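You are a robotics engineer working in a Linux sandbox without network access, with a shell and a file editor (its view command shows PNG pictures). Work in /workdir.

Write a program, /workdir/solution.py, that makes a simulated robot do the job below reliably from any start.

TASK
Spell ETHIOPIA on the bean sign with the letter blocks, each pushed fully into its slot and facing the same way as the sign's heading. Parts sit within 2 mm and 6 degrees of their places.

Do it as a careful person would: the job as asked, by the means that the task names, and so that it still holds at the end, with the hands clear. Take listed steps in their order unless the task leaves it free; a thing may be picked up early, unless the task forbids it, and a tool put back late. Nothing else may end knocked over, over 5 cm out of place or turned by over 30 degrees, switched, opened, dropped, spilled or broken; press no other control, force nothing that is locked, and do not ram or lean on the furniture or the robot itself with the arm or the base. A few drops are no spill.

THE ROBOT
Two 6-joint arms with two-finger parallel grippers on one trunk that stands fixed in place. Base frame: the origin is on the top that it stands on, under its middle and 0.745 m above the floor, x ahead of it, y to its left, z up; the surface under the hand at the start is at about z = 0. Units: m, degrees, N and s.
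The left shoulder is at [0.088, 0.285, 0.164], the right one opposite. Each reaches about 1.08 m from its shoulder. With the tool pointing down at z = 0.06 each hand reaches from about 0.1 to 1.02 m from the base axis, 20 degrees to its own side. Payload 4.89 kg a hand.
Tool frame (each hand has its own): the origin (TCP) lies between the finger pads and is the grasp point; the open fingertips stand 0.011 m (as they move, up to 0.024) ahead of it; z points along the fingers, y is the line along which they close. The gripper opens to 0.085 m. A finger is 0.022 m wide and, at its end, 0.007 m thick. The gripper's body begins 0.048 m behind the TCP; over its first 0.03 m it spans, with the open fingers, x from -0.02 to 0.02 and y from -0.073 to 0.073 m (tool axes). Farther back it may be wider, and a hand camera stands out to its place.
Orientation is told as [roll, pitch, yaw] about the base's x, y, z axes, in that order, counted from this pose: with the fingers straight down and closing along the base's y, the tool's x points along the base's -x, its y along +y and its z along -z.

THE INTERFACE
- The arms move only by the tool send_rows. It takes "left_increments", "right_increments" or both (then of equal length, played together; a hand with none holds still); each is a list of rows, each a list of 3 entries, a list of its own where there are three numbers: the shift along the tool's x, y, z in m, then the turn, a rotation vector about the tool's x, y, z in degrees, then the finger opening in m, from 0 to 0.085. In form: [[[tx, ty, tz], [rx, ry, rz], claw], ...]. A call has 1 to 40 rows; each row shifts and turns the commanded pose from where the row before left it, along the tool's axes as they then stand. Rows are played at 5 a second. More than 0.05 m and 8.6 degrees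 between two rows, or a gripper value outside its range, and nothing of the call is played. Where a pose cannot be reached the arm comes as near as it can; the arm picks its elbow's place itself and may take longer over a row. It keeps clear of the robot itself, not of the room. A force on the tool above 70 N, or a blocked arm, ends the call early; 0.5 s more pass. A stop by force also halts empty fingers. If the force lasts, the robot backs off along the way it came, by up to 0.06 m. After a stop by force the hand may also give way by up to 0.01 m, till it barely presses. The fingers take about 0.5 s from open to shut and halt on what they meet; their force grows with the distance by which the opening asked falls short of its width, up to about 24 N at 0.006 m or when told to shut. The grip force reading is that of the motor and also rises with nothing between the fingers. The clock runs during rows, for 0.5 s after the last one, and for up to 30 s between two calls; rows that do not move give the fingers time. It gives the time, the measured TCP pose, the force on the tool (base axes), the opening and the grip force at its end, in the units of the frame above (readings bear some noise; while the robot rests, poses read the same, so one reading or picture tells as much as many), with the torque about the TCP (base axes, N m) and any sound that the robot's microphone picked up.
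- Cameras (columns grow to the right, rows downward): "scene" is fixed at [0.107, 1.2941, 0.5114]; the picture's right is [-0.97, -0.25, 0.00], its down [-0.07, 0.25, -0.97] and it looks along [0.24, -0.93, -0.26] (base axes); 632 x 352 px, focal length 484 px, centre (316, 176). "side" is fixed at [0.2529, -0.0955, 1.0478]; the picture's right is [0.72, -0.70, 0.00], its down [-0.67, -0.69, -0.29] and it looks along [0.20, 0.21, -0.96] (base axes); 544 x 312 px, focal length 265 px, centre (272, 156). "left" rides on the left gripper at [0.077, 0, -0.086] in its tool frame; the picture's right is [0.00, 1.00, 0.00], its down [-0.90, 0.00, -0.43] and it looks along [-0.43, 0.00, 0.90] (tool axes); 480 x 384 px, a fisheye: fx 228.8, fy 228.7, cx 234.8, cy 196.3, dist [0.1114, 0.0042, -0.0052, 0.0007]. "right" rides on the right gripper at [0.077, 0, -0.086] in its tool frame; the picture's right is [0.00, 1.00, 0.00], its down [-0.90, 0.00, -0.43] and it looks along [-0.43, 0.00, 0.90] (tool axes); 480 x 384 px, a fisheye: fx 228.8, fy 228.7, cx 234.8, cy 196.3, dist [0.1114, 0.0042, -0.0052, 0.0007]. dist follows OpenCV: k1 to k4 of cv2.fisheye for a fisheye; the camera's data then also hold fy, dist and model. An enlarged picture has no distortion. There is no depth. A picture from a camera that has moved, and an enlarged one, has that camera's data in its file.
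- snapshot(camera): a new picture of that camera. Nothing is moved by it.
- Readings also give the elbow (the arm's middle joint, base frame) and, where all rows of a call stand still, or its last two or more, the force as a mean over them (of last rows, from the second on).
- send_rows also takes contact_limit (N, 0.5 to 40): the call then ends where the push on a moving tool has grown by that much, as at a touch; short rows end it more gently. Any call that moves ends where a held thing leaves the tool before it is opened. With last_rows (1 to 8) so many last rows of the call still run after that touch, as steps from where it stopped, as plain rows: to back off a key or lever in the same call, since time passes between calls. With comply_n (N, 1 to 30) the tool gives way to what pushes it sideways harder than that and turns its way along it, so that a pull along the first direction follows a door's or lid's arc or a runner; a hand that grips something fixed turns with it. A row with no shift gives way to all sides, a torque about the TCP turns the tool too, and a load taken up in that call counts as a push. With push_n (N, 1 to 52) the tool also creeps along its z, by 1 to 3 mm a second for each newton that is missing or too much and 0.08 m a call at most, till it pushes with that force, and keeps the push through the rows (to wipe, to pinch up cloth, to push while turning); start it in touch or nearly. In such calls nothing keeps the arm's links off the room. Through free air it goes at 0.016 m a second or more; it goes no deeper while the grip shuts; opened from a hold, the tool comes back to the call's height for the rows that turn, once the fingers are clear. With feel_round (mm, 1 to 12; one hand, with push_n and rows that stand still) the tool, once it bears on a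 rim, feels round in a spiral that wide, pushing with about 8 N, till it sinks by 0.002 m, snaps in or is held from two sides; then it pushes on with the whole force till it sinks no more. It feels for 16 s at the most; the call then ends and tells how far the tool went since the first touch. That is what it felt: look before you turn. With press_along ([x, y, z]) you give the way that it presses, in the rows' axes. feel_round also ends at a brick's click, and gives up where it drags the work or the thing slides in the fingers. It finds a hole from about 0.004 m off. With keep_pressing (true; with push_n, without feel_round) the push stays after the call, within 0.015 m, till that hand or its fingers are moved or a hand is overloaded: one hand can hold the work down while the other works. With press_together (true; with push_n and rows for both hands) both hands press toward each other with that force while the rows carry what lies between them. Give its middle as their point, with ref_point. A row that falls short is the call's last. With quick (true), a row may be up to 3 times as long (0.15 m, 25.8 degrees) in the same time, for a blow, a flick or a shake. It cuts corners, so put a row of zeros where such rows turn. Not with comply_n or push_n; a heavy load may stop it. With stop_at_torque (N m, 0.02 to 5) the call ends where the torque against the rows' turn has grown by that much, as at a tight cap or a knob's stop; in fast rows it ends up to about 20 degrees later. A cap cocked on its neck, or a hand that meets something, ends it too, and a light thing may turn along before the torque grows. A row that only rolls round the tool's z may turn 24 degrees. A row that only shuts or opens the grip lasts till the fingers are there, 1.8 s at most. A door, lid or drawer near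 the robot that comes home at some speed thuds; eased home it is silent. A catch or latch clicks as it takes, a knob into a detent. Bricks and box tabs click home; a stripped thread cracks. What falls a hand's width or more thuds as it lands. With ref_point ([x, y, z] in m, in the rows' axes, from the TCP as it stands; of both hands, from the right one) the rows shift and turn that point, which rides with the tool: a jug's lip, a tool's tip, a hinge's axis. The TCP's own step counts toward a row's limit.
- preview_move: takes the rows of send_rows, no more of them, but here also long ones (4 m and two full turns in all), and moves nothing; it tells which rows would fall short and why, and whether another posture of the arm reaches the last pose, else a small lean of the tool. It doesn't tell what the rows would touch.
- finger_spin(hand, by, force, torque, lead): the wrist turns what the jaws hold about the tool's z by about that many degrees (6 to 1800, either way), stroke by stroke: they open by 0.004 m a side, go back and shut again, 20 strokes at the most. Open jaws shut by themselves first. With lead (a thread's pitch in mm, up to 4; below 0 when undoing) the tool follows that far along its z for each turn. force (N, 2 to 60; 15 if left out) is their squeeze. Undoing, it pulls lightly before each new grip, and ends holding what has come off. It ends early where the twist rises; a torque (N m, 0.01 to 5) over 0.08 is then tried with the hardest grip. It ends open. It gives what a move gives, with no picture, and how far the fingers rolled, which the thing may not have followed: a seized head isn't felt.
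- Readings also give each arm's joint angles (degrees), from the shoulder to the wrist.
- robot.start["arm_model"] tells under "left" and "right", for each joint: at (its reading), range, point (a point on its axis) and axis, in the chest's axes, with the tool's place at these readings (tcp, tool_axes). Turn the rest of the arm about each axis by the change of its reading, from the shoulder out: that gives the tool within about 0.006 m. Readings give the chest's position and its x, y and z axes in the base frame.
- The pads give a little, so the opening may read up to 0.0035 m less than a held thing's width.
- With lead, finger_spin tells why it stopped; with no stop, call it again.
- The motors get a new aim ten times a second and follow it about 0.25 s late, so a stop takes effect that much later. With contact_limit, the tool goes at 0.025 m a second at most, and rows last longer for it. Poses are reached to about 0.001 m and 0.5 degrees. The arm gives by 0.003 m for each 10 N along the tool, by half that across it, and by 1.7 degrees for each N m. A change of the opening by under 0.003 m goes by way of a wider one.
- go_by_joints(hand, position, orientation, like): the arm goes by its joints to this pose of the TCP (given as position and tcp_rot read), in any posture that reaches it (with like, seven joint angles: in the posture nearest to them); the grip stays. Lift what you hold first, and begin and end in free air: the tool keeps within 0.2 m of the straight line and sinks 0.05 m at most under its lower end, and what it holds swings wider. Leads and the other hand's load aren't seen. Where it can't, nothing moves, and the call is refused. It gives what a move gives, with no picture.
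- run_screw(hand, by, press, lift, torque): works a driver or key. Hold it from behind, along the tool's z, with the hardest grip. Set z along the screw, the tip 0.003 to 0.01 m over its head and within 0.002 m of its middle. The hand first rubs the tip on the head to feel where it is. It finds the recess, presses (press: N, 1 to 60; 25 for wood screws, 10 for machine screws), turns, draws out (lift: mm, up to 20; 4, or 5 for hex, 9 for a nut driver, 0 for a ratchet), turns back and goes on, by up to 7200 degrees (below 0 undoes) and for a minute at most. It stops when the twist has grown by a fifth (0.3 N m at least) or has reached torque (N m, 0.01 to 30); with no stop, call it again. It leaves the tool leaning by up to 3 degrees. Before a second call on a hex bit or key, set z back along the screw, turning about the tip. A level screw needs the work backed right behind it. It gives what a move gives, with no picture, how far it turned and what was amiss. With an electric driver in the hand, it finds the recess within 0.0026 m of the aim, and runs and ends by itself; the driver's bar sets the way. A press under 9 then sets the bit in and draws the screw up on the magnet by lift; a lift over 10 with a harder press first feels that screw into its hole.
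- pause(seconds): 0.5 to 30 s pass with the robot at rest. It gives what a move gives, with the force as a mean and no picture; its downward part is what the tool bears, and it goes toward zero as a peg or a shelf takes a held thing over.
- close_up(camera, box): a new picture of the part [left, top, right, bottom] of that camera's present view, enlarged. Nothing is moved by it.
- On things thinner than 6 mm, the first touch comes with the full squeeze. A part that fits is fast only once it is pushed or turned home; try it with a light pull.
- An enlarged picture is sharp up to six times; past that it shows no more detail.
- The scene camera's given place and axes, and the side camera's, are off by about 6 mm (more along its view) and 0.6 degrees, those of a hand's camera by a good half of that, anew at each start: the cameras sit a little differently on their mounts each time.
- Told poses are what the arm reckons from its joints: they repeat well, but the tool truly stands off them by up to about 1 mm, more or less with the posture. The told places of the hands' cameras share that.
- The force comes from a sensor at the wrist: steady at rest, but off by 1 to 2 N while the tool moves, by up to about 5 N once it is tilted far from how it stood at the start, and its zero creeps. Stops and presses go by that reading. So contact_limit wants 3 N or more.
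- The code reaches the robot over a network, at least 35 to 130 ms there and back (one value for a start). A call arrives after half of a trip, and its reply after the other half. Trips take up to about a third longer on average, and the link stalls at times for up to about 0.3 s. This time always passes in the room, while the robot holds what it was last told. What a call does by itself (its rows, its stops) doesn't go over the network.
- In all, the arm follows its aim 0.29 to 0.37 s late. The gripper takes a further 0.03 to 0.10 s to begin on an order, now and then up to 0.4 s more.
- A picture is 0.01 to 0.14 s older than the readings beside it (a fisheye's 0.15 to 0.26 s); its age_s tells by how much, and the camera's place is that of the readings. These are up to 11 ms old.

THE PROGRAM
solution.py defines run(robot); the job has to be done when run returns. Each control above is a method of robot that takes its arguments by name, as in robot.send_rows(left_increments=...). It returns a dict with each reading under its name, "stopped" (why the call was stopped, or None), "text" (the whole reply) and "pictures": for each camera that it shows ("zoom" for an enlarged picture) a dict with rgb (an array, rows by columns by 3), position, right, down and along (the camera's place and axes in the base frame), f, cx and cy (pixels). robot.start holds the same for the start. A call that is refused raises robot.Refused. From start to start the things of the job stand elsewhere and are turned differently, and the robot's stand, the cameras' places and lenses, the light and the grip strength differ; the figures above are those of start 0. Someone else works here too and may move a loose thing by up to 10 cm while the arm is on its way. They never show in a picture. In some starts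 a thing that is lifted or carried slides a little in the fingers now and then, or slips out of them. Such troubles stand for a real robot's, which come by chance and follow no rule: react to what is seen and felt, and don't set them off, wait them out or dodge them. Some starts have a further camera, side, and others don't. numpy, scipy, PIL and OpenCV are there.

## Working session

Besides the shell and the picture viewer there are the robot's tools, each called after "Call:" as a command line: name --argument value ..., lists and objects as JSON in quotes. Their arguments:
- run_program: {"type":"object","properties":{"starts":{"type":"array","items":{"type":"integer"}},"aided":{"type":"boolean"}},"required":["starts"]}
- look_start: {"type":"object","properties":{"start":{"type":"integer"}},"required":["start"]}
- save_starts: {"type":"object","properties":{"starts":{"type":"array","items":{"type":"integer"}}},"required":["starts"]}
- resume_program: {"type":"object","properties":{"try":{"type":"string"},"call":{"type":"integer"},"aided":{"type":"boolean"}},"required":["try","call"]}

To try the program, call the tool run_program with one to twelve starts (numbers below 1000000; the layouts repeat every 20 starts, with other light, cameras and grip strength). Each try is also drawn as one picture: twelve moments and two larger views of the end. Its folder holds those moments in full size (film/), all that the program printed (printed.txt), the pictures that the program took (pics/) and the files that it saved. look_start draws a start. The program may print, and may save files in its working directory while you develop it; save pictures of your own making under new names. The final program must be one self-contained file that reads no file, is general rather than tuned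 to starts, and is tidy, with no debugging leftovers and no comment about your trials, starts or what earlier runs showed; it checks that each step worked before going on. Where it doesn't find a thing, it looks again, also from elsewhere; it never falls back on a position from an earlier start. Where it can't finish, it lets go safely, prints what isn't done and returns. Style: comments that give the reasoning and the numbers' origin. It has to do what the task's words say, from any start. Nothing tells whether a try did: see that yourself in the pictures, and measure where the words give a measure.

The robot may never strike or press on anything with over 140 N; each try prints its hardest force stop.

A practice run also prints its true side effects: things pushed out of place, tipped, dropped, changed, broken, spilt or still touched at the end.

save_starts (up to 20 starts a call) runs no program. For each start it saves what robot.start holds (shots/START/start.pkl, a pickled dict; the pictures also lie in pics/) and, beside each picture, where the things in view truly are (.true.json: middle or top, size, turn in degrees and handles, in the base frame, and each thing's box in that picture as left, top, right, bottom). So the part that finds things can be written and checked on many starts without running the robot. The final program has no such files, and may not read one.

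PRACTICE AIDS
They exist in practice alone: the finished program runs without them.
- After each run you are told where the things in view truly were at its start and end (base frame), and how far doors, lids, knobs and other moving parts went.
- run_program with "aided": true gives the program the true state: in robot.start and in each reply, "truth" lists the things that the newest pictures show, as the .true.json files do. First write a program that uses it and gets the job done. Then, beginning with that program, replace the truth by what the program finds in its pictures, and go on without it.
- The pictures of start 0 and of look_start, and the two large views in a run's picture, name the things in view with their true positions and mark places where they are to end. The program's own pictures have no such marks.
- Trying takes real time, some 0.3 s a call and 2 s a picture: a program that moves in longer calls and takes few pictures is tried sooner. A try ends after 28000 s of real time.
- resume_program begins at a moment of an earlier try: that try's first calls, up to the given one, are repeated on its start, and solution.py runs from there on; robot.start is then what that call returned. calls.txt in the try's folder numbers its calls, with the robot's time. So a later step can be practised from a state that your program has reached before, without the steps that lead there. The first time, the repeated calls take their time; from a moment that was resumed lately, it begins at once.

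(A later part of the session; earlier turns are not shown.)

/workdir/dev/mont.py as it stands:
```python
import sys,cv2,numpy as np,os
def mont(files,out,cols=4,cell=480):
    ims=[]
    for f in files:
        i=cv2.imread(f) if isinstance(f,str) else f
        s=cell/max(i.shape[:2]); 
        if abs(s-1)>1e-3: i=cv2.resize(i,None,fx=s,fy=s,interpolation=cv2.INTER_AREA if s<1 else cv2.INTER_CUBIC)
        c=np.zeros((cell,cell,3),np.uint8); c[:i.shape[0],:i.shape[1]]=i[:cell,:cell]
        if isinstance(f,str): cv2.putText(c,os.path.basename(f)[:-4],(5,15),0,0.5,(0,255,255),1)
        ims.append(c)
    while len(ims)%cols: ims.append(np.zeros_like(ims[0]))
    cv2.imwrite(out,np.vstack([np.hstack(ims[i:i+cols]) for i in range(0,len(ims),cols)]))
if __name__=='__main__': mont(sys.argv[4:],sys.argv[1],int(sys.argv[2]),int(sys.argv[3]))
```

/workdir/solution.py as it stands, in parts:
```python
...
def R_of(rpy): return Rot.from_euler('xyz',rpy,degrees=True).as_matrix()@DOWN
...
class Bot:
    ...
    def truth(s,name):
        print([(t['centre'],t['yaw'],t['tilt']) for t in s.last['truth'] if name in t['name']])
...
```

View /tmp/a.png

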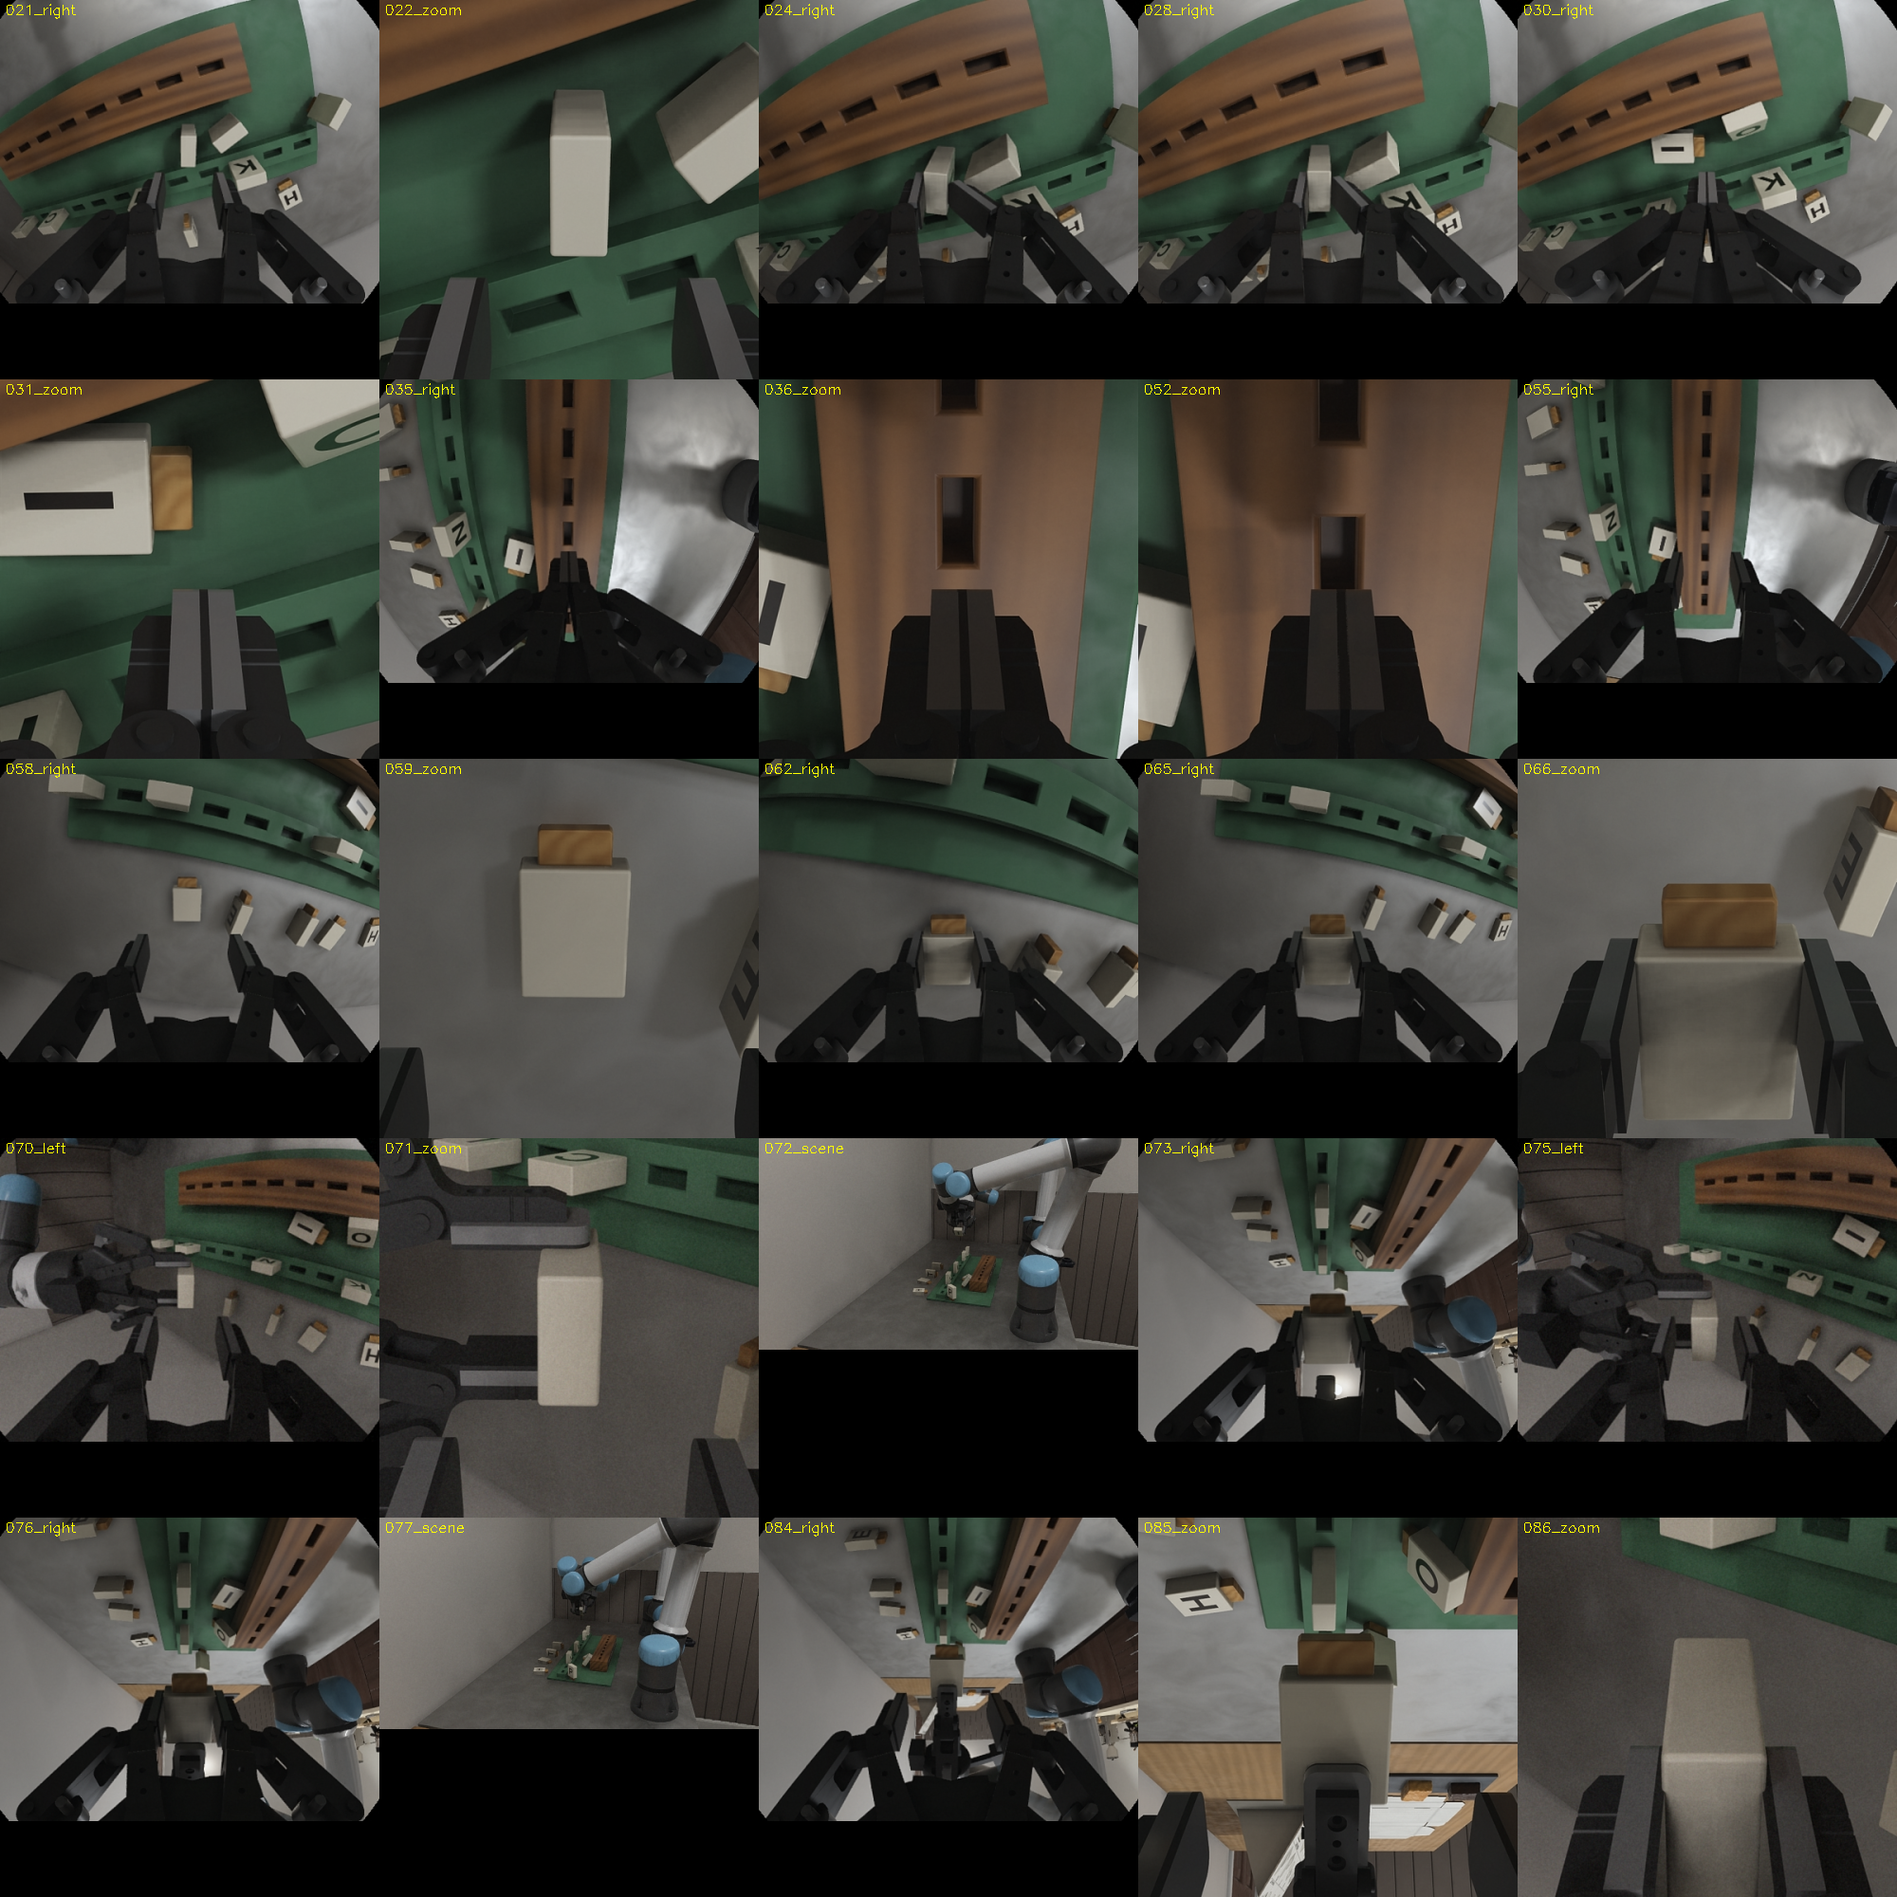

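```bash
mkdir -p /workdir/src; cd /workdir; cat > src/a_head.py <<'E'
"""Spell ETHIOPIA on the bean sign."""
import itertools

import cv2
import numpy as np
from scipy import ndimage
from scipy.optimize import least_squares
from scipy.spatial.distance import cdist
from scipy.spatial.transform import Rotation

WORD = "ETHIOPIA"
HANDS = ("right", "left")
OTHER = {"right": "left", "left": "right"}
X, Y, Z = np.eye(3)

WALL_BEHIND_SIGN = 0.46
TALLEST = 0.103


class Setback(Exception):
    """A step did not work out; the caller looks again and tries another way."""


# --------------------------------------------------------------------------
# Poses (4 x 4 matrices)
# --------------------------------------------------------------------------

def pose(position=(0, 0, 0), axes=np.eye(3)):
    matrix = np.eye(4)
    matrix[:3, :3], matrix[:3, 3] = axes, position
    return matrix


def axes_from(z, x):
    """Right-handed axes with this z, and x as near as can be to the given."""
    z = z / np.linalg.norm(z)
    x = x - z * (x @ z)
    x = x / np.linalg.norm(x)
    return np.column_stack([x, np.cross(z, x), z])


def heading(degrees):
    return np.array([np.cos(np.radians(degrees)), np.sin(np.radians(degrees)), 0.0])


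def pointing_down(position, yaw):
    """The tool with its fingers straight down, at the yaw that readings tell."""
    return pose(position, axes_from(-Z, -heading(yaw)))


def shifted(matrix, by):
    return pose(by) @ matrix


def apply(matrix, points):
    return points @ matrix[:3, :3].T + matrix[:3, 3]


def turn_between(a, b):
    """The rotation vector in degrees, in a's axes, that leads from a to b."""
    return Rotation.from_matrix(a[:3, :3].T @ b[:3, :3]).as_rotvec(degrees=True)


E
cat > src/b_arms.py <<'E'
# --------------------------------------------------------------------------
# The arms: kinematics and the room that they take
# --------------------------------------------------------------------------

# Lengths and ranges from robot.start["arm_model"], for the right arm; the left
# one is its mirror image. The ranges are narrowed by a few degrees, and the
# fifth joint is kept 20 degrees from the wrist's singular postures.
ARM_FOOT = np.array([0.06, -0.42, 0.164])
UPPER_ARM, FOREARM, WRIST, HAND = 0.425, 0.392, 0.100, 0.242
SHOULDER_ASIDE, ELBOW_ASIDE, WRIST_ASIDE = 0.138, -0.131, 0.127
JOINT_LOW = np.array([-100, -60, 12, -60, 20, -172])
JOINT_HIGH = np.array([110, 105, 160, 268, 160, 172])
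MIRROR = {"right": np.array([1, 1, 1]), "left": np.array([1, -1, 1])}

# The idle arm waits with its fingers 0.6 m up, above the other arm's wrist,
# and with its shoulder turned away from the sign.
PARKED = np.array([20.0, -15.0, 55.0, 40.0, 90.0, 20.0])


def forward(hand, joints):
    """The tool's pose, and the arm's corner points from the foot outward."""
    pan, lift, elbow, bend, tilt, roll = np.radians(joints)
    out = heading(joints[0])
    aside = np.cross(Z, out)

    def leaning(angle):
        return np.sin(angle) * out + np.cos(angle) * Z

    wrist = leaning(lift + elbow - bend + np.pi / 2)
    corners = np.cumsum([ARM_FOOT, SHOULDER_ASIDE * aside, UPPER_ARM * leaning(lift),
                         ELBOW_ASIDE * aside, FOREARM * leaning(lift + elbow),
                         WRIST_ASIDE * aside, WRIST * wrist], axis=0)
    z = np.cos(tilt) * aside - np.sin(tilt) * leaning(lift + elbow - bend)
    x = -np.cos(roll) * wrist - np.sin(roll) * np.cross(z, wrist)
    mirror = MIRROR[hand]
    tool = pose((corners[-1] + HAND * z) * mirror, axes_from(z * mirror, x * mirror))
    return tool, corners * mirror


def inverse(hand, tool):
    """The joints for this pose with the elbow up, or None if out of reach."""
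    x, z, position = (tool[:3, column] * MIRROR[hand] for column in (0, 2, 3))
    reach = position - HAND * z - ARM_FOOT
    offset = (SHOULDER_ASIDE + ELBOW_ASIDE + WRIST_ASIDE) / np.hypot(*reach[:2])
    if offset >= 1:
        return None
    pan = np.arctan2(reach[1], reach[0]) - np.arcsin(offset)
    out = heading(np.degrees(pan))
    pitch = np.arctan2(-z @ out, -z[2])
    wrist = np.cos(pitch) * out - np.sin(pitch) * Z
    far, high = (reach - WRIST * wrist) @ out, (reach - WRIST * wrist)[2]
    cosine = (far ** 2 + high ** 2 - UPPER_ARM ** 2 - FOREARM ** 2) / (2 * UPPER_ARM * FOREARM)
    if abs(cosine) >= 1:
        return None
    elbow = np.arccos(cosine)
    lift = np.arctan2(far, high) - np.arctan2(FOREARM * np.sin(elbow), UPPER_ARM + FOREARM * cosine)
    joints = np.degrees([pan, lift, elbow, lift + elbow - pitch, np.arccos(z @ np.cross(Z, out)),
                         np.arctan2(-x @ np.cross(z, wrist), -x @ wrist)])
    return joints if np.all((JOINT_LOW <= joints) & (joints <= JOINT_HIGH)) else None


def beads(start, end, radius, count):
    """A rod as a string of spheres: rows of x, y, z and radius."""
    return np.column_stack([np.linspace(start, end, count), np.full(count, radius)])


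def gap(spheres, others):
    return np.min(cdist(spheres[:, :3], others[:, :3]) - spheres[:, 3:] - others[:, 3])


# The trunk between the arms (foot, bracket, leaning pole) and the links'
# radii are measured in pictures of the robot.
TRUNK = np.vstack([beads([0, 0, 0.02], [0, 0, 0.06], 0.06, 2),
                   beads([-0.1, 0, 0.115], [0.05, 0, 0.115], 0.035, 5),
                   beads([-0.03, 0, 0.12], [-0.2, 0, 1.0], 0.03, 24)])

# In tool axes: the gripper's body, its knuckles, the fingers and the camera.
HAND_SPHERES = np.vstack([beads([0, 0, -0.27], [0, 0, -0.085], 0.044, 6),
                          beads([0, -0.045, -0.06], [0, 0.045, -0.06], 0.03, 4),
                          beads([0, -0.04, -0.005], [0, 0.04, -0.005], 0.025, 4),
                          beads([0.05, 0, -0.11], [0.085, 0, -0.1], 0.032, 2)])


def arm_spheres(hand, joints):
    """The spheres of the arm's inner part, forearm, wrist and hand."""
    tool, (foot, shoulder, upper, elbow, wrist1, wrist2, wrist3) = forward(hand, joints)
    inner = np.vstack([beads(foot * [1, 1, 0], foot, 0.07, 4),
                       beads(foot, shoulder + 0.12 * (shoulder - foot), 0.063, 4),
                       beads(shoulder, upper, 0.054, 10),
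                       beads(upper + 0.12 * (upper - elbow), elbow, 0.06, 4)])
    wrist = np.vstack([beads(wrist1 + 0.15 * (wrist1 - wrist2), wrist2, 0.044, 4),
                       beads(wrist2, wrist3, 0.046, 3)])
    hand_spheres = np.column_stack([apply(tool, HAND_SPHERES[:, :3]), HAND_SPHERES[:, 3]])
    return inner, beads(elbow, wrist1, 0.044, 10), wrist, hand_spheres


E
cat > src/d_rig.py <<'E'
# --------------------------------------------------------------------------
# Driving the robot
# --------------------------------------------------------------------------

ROW_SHIFT, ROW_TURN, CALL_ROWS = 0.048, 8.4, 40   # just inside send_rows' limits
ROOM_MARGIN = 0.015                               # kept between an arm and all else


class Rig:
    """The robot, with the poses last commanded and moves checked for room."""

    def __init__(self, robot):
        self.robot, self.state = robot, robot.start
        self.aim = {hand: self.measured(hand) for hand in HANDS}
        self.opening = {hand: 0.085 for hand in HANDS}
        # Until the sign tells where the wall is, only the space that the
        # hands started in is known to be free.
        self.wall = max(arm_spheres(hand, self.joints(hand))[3][:, 0].max() for hand in HANDS) + 0.061

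    def measured(self, hand):
        turn = Rotation.from_euler("xyz", self.state[hand + "_tcp_rot"], degrees=True)
        return pose(self.state[hand + "_position"], turn.as_matrix() @ np.diag([-1.0, 1.0, -1.0]))

    def joints(self, hand):
        return np.delete(self.state[hand + "_joint angles"], 2)   # the third is a dummy

    def width(self, hand):
        return self.state[hand + "_gripper_width"]

    def force(self, hand):
        return np.array(self.state[hand + "_ft_force"])

    def play(self, hand, poses, rest=0, **options):
        """Lead the tool through these poses, then rest for so many rows.

        Returns why the robot stopped early, or None."""
        rows, last = [], self.aim[hand]
        for following in poses:
            step = np.linalg.inv(last) @ following
            rows.append([step[:3, 3].tolist(), turn_between(last, following).tolist(), self.opening[hand]])
            last = following
        rows += [[[0.0] * 3, [0.0] * 3, self.opening[hand]]] * rest
        for first in range(0, len(rows), CALL_ROWS):
            self.state = self.robot.send_rows(**{hand + "_increments": rows[first:first + CALL_ROWS]}, **options)
            if self.state["stopped"]:
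                self.aim[hand] = self.measured(hand)   # a stop resets the commanded pose
                return self.state["stopped"]
        self.aim[hand] = last
        return None

    def has_room(self, hand, joints, other_joints=PARKED, hands_meet=False):
        """Whether the arm clears the wall, the trunk, itself and the other arm."""
        inner, forearm, wrist, tool = arm_spheres(hand, joints)
        other = arm_spheres(OTHER[hand], other_joints)
        outer = np.vstack([forearm, wrist, tool])
        gaps = [self.wall - np.max(outer[:, 0] + outer[:, 3]),
                gap(np.vstack([inner, outer]), np.vstack([TRUNK, *other[:3]])),
                gap(np.vstack([inner, forearm, wrist] + ([] if hands_meet else [tool])), other[3]),
                gap(np.vstack([wrist, tool]), inner),
                gap(tool[6:], forearm)]
        return min(gaps) > ROOM_MARGIN

    def reach(self, hand, tool, **room):
        """The joints for this pose if the arm can take it safely, else None."""
        joints = inverse(hand, tool)
        return joints if joints is not None and self.has_room(hand, joints, **room) else None

    def route(self, hand, goal):
        """Poses that lead to these joints through free air.

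        The joints move evenly, which keeps the arm in its posture. Where that
        arc is not free, it is split at a posture drawn in toward the shoulder."""
        start, other = self.joints(hand), self.joints(OTHER[hand])
        lowest = min(forward(hand, joints)[0][2, 3] for joints in (start, goal)) - 0.004
        middle = (start + goal) / 2
        drawn_in = [-5, 105, 100, 90]
        detours = [[], [np.r_[middle[0], drawn_in, middle[5]]],
                   [np.r_[start[0], drawn_in, start[5]], np.r_[goal[0], drawn_in, goal[5]]],
                   [np.r_[start[0], PARKED[1:5], start[5]], np.r_[goal[0], drawn_in, goal[5]]],
                   [np.r_[start[0], drawn_in, start[5]], np.r_[goal[0], PARKED[1:5], goal[5]]]]
        for detour in detours:
            stops = [start, *detour, goal]
            path = [joints for a, b in zip(stops, stops[1:]) for joints in self.even_steps(hand, a, b)]
            poses = [forward(hand, joints)[0] for joints in path]
            if all(tool[2, 3] > lowest and self.has_room(hand, joints, other) for tool, joints in zip(poses, path)):
                return poses
        raise Setback(f"no free way for the {hand} arm")

    @staticmethod
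    def even_steps(hand, start, goal):
        """The fewest even steps of the joints that each fit into one row."""
        count = 1
        while True:
            path = np.linspace(start, goal, count + 1)
            poses = [forward(hand, joints)[0] for joints in path]
            excess = max(max(np.linalg.norm(b[:3, 3] - a[:3, 3]) / (ROW_SHIFT - 0.002),
                             np.linalg.norm(turn_between(a, b)) / (ROW_TURN - 0.4))
                         for a, b in zip(poses, poses[1:]))
            if excess <= 1:
                return path[1:]
            count = max(count + 1, int(count * excess))

    def travel(self, hand, tool, rest=1):
        """Go to a pose in free air. One row of rest lets a picture be sharp."""
        joints = inverse(hand, tool)
        if joints is None:
            raise Setback(f"the {hand} arm does not reach")
        self.arrive(hand, self.play(hand, self.route(hand, joints), rest))

    def glide(self, hand, tool, step=0.03, rest=0, **options):
        """Go to a pose on a straight line; returns why it stopped, or None."""
        start = self.aim[hand]
        shift, turn = tool[:3, 3] - start[:3, 3], turn_between(start, tool)
        count = int(max(np.linalg.norm(shift) / step, np.linalg.norm(turn) / ROW_TURN)) + 1
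        poses = [pose(start[:3, 3] + part * shift,
                      start[:3, :3] @ Rotation.from_rotvec(part * turn, degrees=True).as_matrix())
                 for part in np.arange(1, count + 1) / count]
        return self.play(hand, poses, rest, **options)

    def arrive(self, hand, stopped):
        """Check that a move ended where it was meant to."""
        missed = np.linalg.norm(self.measured(hand)[:3, 3] - self.aim[hand][:3, 3])
        if stopped or missed > 0.008:
            self.aim[hand] = self.measured(hand)
            raise Setback(stopped or f"the {hand} hand fell short by {missed * 1000:.0f} mm")

    def park(self, hand):
        if np.abs(self.joints(hand) - PARKED).max() > 2:
            self.travel(hand, forward(hand, PARKED)[0], rest=0)


E
cat > src/z_collect.py <<'E'
import pickle, time
def run(robot):
    t0=time.time()
    rig=Rig(robot); log=[]
    def snap(h,tag):
        r=robot.snapshot(camera=h); log.append((h,tag,r['pictures'][h],rig.measured(h)))
    th=robot.start['truth']
    for h in HANDS:
        a=rig.aim[h]; rig.glide(h,shifted(a,[min(0,0.42-a[0,3]),0,0.04]))
    rig.park('left')
    rig.travel('right',pointing_down([0.31,0.04,0.27],0)); snap('right','over')
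    n=[t for t in rig.state['truth'] if t['name']=='letter n block'][0]['centre']; s=np.array([n[0]-0.13,n[1]-0.023,0])
    rig.wall=s[0]+WALL_BEHIND_SIGN
    for h in HANDS:
        m=MIRROR[h][1]
        if h=='left': rig.park('right')
        for cx,cy,yaw in [(0.06,0.10,-90),(0.03,-0.07,0),(0.03,-0.25,0),(0.06,-0.14,90),(0.27,-0.07,150),(0.29,-0.25,160),(0.16,-0.40,90)]:
            tool=pointing_down(s+[cx,cy*m,0.2]+0.077*heading(yaw*m),yaw*m)
            if rig.reach(h,tool) is None: print('skip',h,cx,cy,yaw,inverse(h,tool)); continue
            try: rig.travel(h,tool)
            except Setback as e: print('setback',e,h,cx,cy,yaw); continue
            snap(h,'survey')
    print('t',rig.state['t'],'real',time.time()-t0)
    pickle.dump(dict(log=log,truth=th+rig.state['truth'],sign=s),open('log.pkl','wb'))
E
cat src/a_head.py src/b_arms.py src/d_rig.py src/z_collect.py > solution.py
cat > dev/fake.py <<'E'
"""A kinematic stand-in for the robot, to check routes without the simulator."""
import pickle, numpy as np, sys
sys.path.insert(0,'/workdir'); sys.path.insert(0,'/workdir/dev')
import solution as S, kin0
from scipy.spatial.transform import Rotation as Rot
class Fake:
    def __init__(s,n):
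        s.start=pickle.load(open(f'/workdir/shots/{n}/start.pkl','rb')); s.start['truth']=kin0.truth(n); s.st=dict(s.start)
        s.T={h:S.pose(s.st[h+'_position'],kin0.R_of(s.st[h+'_tcp_rot'])) for h in S.HANDS}
    def send_rows(s,**k):
        for h in S.HANDS:
            for t,r,w in k.get(h+'_increments',[]):
                assert np.linalg.norm(t)<=0.05 and np.linalg.norm(r)<=8.6,(t,r)
                s.T[h]=s.T[h]@S.pose(t,Rot.from_rotvec(r,degrees=True).as_matrix()); s.st['t']+=0.2
            s.st[h+'_position']=s.T[h][:3,3].tolist(); s.st[h+'_tcp_rot']=Rot.from_matrix(s.T[h][:3,:3]@kin0.DOWN).as_euler('xyz',degrees=True).tolist()
            s.st[h+'_joint angles']=np.insert(S.inverse(h,s.T[h]),2,0).tolist()
        s.st['t']+=0.6
        return dict(s.st)
    def snapshot(s,camera): return s.start
if __name__=='__main__':
    import os; os.chdir('/tmp')
    for n in range(20): print('--',n); S.run(Fake(n))
E
python3 dev/fake.py
```

```text
-- 0
t 48.200000000000124 real 0.1786510944366455
-- 1
t 48.200000000000124 real 0.1705172061920166
-- 2
t 47.20000000000011 real 0.1621990203857422
-- 3
t 47.20000000000011 real 0.16405606269836426
-- 4
t 46.2000000000001 real 0.16249799728393555
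-- 5
t 46.0000000000001 real 0.16030001640319824
-- 6
t 48.40000000000013 real 0.16404128074645996
-- 7
t 47.600000000000115 real 0.1633892059326172
-- 8
t 46.400000000000105 real 0.1626744270324707
-- 9
t 45.600000000000094 real 0.1569983959197998
-- 10
t 46.400000000000105 real 0.15565061569213867
-- 11
t 47.80000000000012 real 0.1582944393157959
-- 12
t 46.60000000000011 real 0.16355633735656738
-- 13
t 47.20000000000011 real 0.1669011116027832
-- 14
t 47.20000000000011 real 0.16310644149780273
-- 15
t 48.60000000000013 real 0.1762707233428955
-- 16
t 46.400000000000105 real 0.16566991806030273
-- 17
t 48.40000000000013 real 0.17388129234313965
-- 18
t 46.0000000000001 real 0.16611003875732422
-- 19
t 46.60000000000011 real 0.17204070091247559
```

Call:
run_program --starts '[0,4,8,13,15,17]' --aided true

```text
start 0: the program ran to its end; ended at 51 s after 34 calls; force stops 0; side effects: none; picture: runs/005_start0/film.png
truly, at the start (base frame, m): letter e block middle [0.517, -0.028, 0.018], turned 50.0 degrees; letter t block middle [0.514, 0.076, 0.018], turned -25.0 degrees; letter h block middle [0.504, 0.26, 0.008], turned -75.0 degrees; letter i block middle [0.348, 0.128, 0.041], turned 161.0 degrees; letter o block middle [0.347, 0.174, 0.041], turned 112.0 degrees; letter p block middle [0.359, 0.307, 0.041], turned 140.0 degrees; letter i block middle [0.515, -0.098, 0.008], turned 101.0 degrees; letter a block middle [0.522, 0.154, 0.008], turned 77.0 degrees; letter c block middle [0.405, -0.136, 0.045], turned -90.0 degrees; letter l block middle [0.405, -0.228, 0.045], turned -90.0 degrees; letter n block middle [0.405, 0.048, 0.045], turned -90.0 degrees; letter k block middle [0.405, 0.186, 0.045], turned -90.0 degrees
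truly, at the end (base frame, m): letter e block middle [0.517, -0.028, 0.018], turned 50.0 degrees; letter t block middle [0.514, 0.076, 0.018], turned -25.0 degrees; letter h block middle [0.504, 0.26, 0.008], turned -75.0 degrees; letter i block middle [0.348, 0.128, 0.041], turned 161.0 degrees; letter o block middle [0.347, 0.174, 0.041], turned 112.0 degrees; letter p block middle [0.359, 0.307, 0.041], turned 140.0 degrees; letter i block middle [0.515, -0.098, 0.008], turned 101.0 degrees; letter a block middle [0.522, 0.154, 0.008], turned 77.0 degrees; letter k block middle [0.405, 0.186, 0.045], turned -90.0 degrees; letter n block middle [0.405, 0.048, 0.045], turned -90.0 degrees; green parts board middle [0.335, 0.025, 0.014], turned -90.0 degrees; bean sign middle [0.275, 0.025, 0.035], turned -90.0 degrees
t 50.5 real 57.6256639957428

start 4: the program ran to its end; ended at 50 s after 34 calls; force stops 0; side effects: none; picture: runs/005_start4/film.png
truly, at the start (base frame, m): letter e block middle [0.264, 0.211, 0.041], turned 32.0 degrees; letter t block middle [0.353, -0.168, 0.041], turned -85.0 degrees; letter h block middle [0.388, 0.194, 0.008], turned 167.0 degrees; letter i block middle [0.425, -0.078, 0.018], turned -172.0 degrees; letter o block middle [0.271, 0.282, 0.041], turned -70.0 degrees; letter p block middle [0.275, 0.419, 0.008], turned -161.0 degrees; letter i block middle [0.251, 0.057, 0.041], turned 105.0 degrees; letter a block middle [0.369, 0.377, 0.029], turned -8.0 degrees; letter n block middle [0.305, 0.098, 0.045], turned -90.0 degrees; letter c block middle [0.305, -0.086, 0.045], turned -90.0 degrees; letter l block middle [0.305, -0.178, 0.045], turned -90.0 degrees; green parts board middle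 [0.235, 0.075, 0.014], turned -90.0 degrees; letter k block middle [0.305, 0.236, 0.045], turned -90.0 degrees; bean sign middle [0.175, 0.075, 0.035], turned -90.0 degrees
truly, at the end (base frame, m): letter e block middle [0.264, 0.211, 0.041], turned 32.0 degrees; letter t block middle [0.353, -0.168, 0.041], turned -85.0 degrees; letter h block middle [0.388, 0.194, 0.008], turned 167.0 degrees; letter i block middle [0.425, -0.078, 0.018], turned -172.0 degrees; letter o block middle [0.271, 0.282, 0.041], turned -70.0 degrees; letter p block middle [0.275, 0.419, 0.008], turned -161.0 degrees; letter i block middle [0.251, 0.057, 0.041], turned 105.0 degrees; letter a block middle [0.369, 0.377, 0.029], turned -8.0 degrees; letter k block middle [0.305, 0.236, 0.045], turned -90.0 degrees; letter n block middle [0.305, 0.098, 0.045], turned -90.0 degrees; green parts board middle [0.235, 0.075, 0.014], turned -90.0 degrees; bean sign middle [0.175, 0.075, 0.035], turned -90.0 degrees
t 49.6 real 59.56831979751587

start 8: the program ran to its end; ended at 49 s after 34 calls; force stops 0; side effects: none; picture: runs/005_start8/film.png
truly, at the start (base frame, m): letter e block middle [0.298, 0.165, 0.041], turned 35.0 degrees; letter t block middle [0.191, -0.051, 0.041], turned -141.0 degrees; letter h block middle [0.208, 0.102, 0.041], turned -152.0 degrees; letter i block middle [0.217, -0.143, 0.041], turned -54.0 degrees; letter o block middle [0.347, 0.139, 0.029], turned 88.0 degrees; letter p block middle [0.171, 0.303, 0.008], turned -151.0 degrees; letter i block middle [0.341, -0.22, 0.029], turned -63.0 degrees; letter a block middle [0.209, 0.187, 0.041], turned -66.0 degrees; letter c block middle [0.255, -0.186, 0.045],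 turned -90.0 degrees; letter l block middle [0.255, -0.278, 0.045], turned -90.0 degrees; letter k block middle [0.255, 0.136, 0.045], turned -90.0 degrees; letter n block middle [0.255, -0.002, 0.045], turned -90.0 degrees
truly, at the end (base frame, m): letter e block middle [0.298, 0.165, 0.041], turned 35.0 degrees; letter t block middle [0.191, -0.051, 0.041], turned -141.0 degrees; letter h block middle [0.208, 0.102, 0.041], turned -152.0 degrees; letter i block middle [0.217, -0.143, 0.041], turned -54.0 degrees; letter o block middle [0.347, 0.139, 0.029], turned 88.0 degrees; letter p block middle [0.171, 0.303, 0.008], turned -151.0 degrees; letter i block middle [0.341, -0.22, 0.029], turned -63.0 degrees; letter a block middle [0.209, 0.187, 0.041], turned -66.0 degrees; letter k block middle [0.255, 0.136, 0.045], turned -90.0 degrees; letter n block middle [0.255, -0.002, 0.045], turned -90.0 degrees; green parts board middle [0.185, -0.025, 0.014], turned -90.0 degrees; bean sign middle [0.125, -0.025, 0.035], turned -90.0 degrees
t 49.3 real 56.727811098098755

start 13: the program ran to its end; ended at 53 s after 34 calls; force stops 0; side effects: none; picture: runs/005_start13/film.png
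truly, at the start (base frame, m): letter e block middle [0.355, 0.111, 0.041], turned 29.0 degrees; letter t block middle [0.308, 0.202, 0.041], turned 17.0 degrees; letter h block middle [0.517, 0.099, 0.018], turned -135.0 degrees; letter i block middle [0.35, -0.157, 0.041], turned 63.0 degrees; letter o block middle [0.49, 0.127, 0.029], turned 161.0 degrees; letter p block middle [0.463, 0.311, 0.008], turned 177.0 degrees; letter i block middle [0.48, 0.013, 0.029], turned 56.0 degrees; letter a block middle [0.338, 0.05, 0.041], turned 115.0 degrees; letter c block middle [0.405, -0.186, 0.045], turned -90.0 degrees; letter l block middle [0.405, -0.278, 0.045], turned -90.0 degrees; letter n block middle [0.405, -0.002, 0.045], turned -90.0 degrees; letter k block middle [0.405, 0.136, 0.045], turned -90.0 degrees; green parts board middle [0.335, -0.025, 0.014], turned -90.0 degrees; bean sign middle [0.275, -0.025, 0.035], turned -90.0 degrees
truly, at the end (base frame, m): letter e block middle [0.355, 0.111, 0.041], turned 29.0 degrees; letter t block middle [0.308, 0.202, 0.041], turned 17.0 degrees; letter h block middle [0.517, 0.099, 0.018], turned -135.0 degrees; letter i block middle [0.35, -0.157, 0.041], turned 63.0 degrees; letter o block middle [0.49, 0.127, 0.029], turned 161.0 degrees; letter p block middle [0.463, 0.311, 0.008], turned 177.0 degrees; letter i block middle [0.48, 0.013, 0.029], turned 56.0 degrees; letter a block middle [0.338, 0.05, 0.041], turned 115.0 degrees; letter k block middle [0.405, 0.136, 0.045], turned -90.0 degrees; letter n block middle [0.405, -0.002, 0.045], turned -90.0 degrees; green parts board middle [0.335, -0.025, 0.014], turned -90.0 degrees; bean sign middle [0.275, -0.025, 0.035], turned -90.0 degrees
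t 53.0 real 63.3478639125824

start 15: the program ran to its end; ended at 51 s after 34 calls; force stops 0; side effects: none; picture: runs/005_start15/film.png
truly, at the start (base frame, m): letter e block middle [0.455, -0.291, 0.041], turned 93.0 degrees; letter t block middle [0.447, -0.234, 0.041], turned 158.0 degrees; letter h block middle [0.496, -0.207, 0.029], turned -127.0 degrees; letter i block middle [0.439, -0.019, 0.041], turned 90.0 degrees; letter o block middle [0.479, 0.076, 0.029], turned 153.0 degrees; letter p block middle [0.345, 0.055, 0.041], turned 46.0 degrees; letter i block middle [0.36, -0.187, 0.041], turned -131.0 degrees; letter a block middle [0.437, 0.307, 0.029], turned -23.0 degrees; letter k block middle [0.405, 0.136, 0.045], turned -90.0 degrees; letter n block middle [0.405, -0.002, 0.045], turned -90.0 degrees; letter l block middle [0.405, -0.278, 0.045], turned -90.0 degrees; green parts board middle [0.335, -0.025, 0.014], turned -90.0 degrees; letter c block middle [0.405, -0.186, 0.045], turned -90.0 degrees; bean sign middle [0.275, -0.025, 0.035], turned -90.0 degrees
truly, at the end (base frame, m): letter e block middle [0.455, -0.291, 0.041], turned 93.0 degrees; letter t block middle [0.447, -0.234, 0.041], turned 158.0 degrees; letter h block middle [0.496, -0.207, 0.029], turned -127.0 degrees; letter i block middle [0.439, -0.019, 0.041], turned 90.0 degrees; letter o block middle [0.479, 0.076, 0.029], turned 153.0 degrees; letter p block middle [0.345, 0.055, 0.041], turned 46.0 degrees; letter i block middle [0.36, -0.187, 0.041], turned -131.0 degrees; letter a block middle [0.437, 0.307, 0.029], turned -23.0 degrees; letter k block middle [0.405, 0.136, 0.045], turned -90.0 degrees; letter n block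 middle [0.405, -0.002, 0.045], turned -90.0 degrees; green parts board middle [0.335, -0.025, 0.014], turned -90.0 degrees; bean sign middle [0.275, -0.025, 0.035], turned -90.0 degrees
t 50.6 real 62.543965339660645

start 17: the program ran to its end; ended at 55 s after 34 calls; force stops 0; side effects: none; picture: runs/005_start17/film.png
truly, at the start (base frame, m): letter e block middle [0.399, -0.185, 0.008], turned -97.0 degrees; letter t block middle [0.26, -0.046, 0.041], turned 16.0 degrees; letter h block middle [0.406, -0.087, 0.018], turned -35.0 degrees; letter i block middle [0.4, 0.087, 0.029], turned 30.0 degrees; letter o block middle [0.259, -0.202, 0.041], turned -117.0 degrees; letter p block middle [0.385, 0.139, 0.029], turned 65.0 degrees; letter i block middle [0.266, -0.005, 0.041], turned 169.0 degrees; letter a block middle [0.226, 0.277, 0.041], turned -3.0 degrees; letter n block middle [0.305, 0.048, 0.045], turned -90.0 degrees; letter k block middle [0.305, 0.186, 0.045], turned -90.0 degrees; letter l block middle [0.305, -0.228, 0.045], turned -90.0 degrees; letter c block middle [0.305, -0.136, 0.045], turned -90.0 degrees; green parts board middle [0.235, 0.025, 0.014], turned -90.0 degrees
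truly, at the end (base frame, m): letter e block middle [0.399, -0.185, 0.008], turned -97.0 degrees; letter t block middle [0.26, -0.046, 0.041], turned 16.0 degrees; letter h block middle [0.406, -0.087, 0.018], turned -35.0 degrees; letter i block middle [0.4, 0.087, 0.029], turned 30.0 degrees; letter o block middle [0.259, -0.202, 0.041], turned -117.0 degrees; letter p block middle [0.385, 0.139, 0.029], turned 65.0 degrees; letter i block middle [0.266, -0.005, 0.041], turned 169.0 degrees; letter a block middle [0.226, 0.277, 0.041], turned -3.0 degrees; letter k block middle [0.305, 0.186, 0.045], turned -90.0 degrees; letter n block middle [0.305, 0.048, 0.045], turned -90.0 degrees; green parts board middle [0.235, 0.025, 0.014], turned -90.0 degrees; bean sign middle [0.175, 0.025, 0.035], turned -90.0 degrees
t 54.7 real 65.82061505317688
```

```bash
cd /workdir; for d in $(ls -d runs/* | tail -6); do echo $d; cat $d/printed.txt; done; cd runs/*_start15/pics; python3 /workdir/dev/mont.py /tmp/a.png 4 480 $(ls *.png | grep -v ^000 )
```

```text
runs/005_start0
t 50.5 real 57.6256639957428
runs/005_start13
t 53.0 real 63.3478639125824
runs/005_start15
t 50.6 real 62.543965339660645
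runs/005_start17
t 54.7 real 65.82061505317688
runs/005_start4
t 49.6 real 59.56831979751587
runs/005_start8
t 49.3 real 56.727811098098755
```

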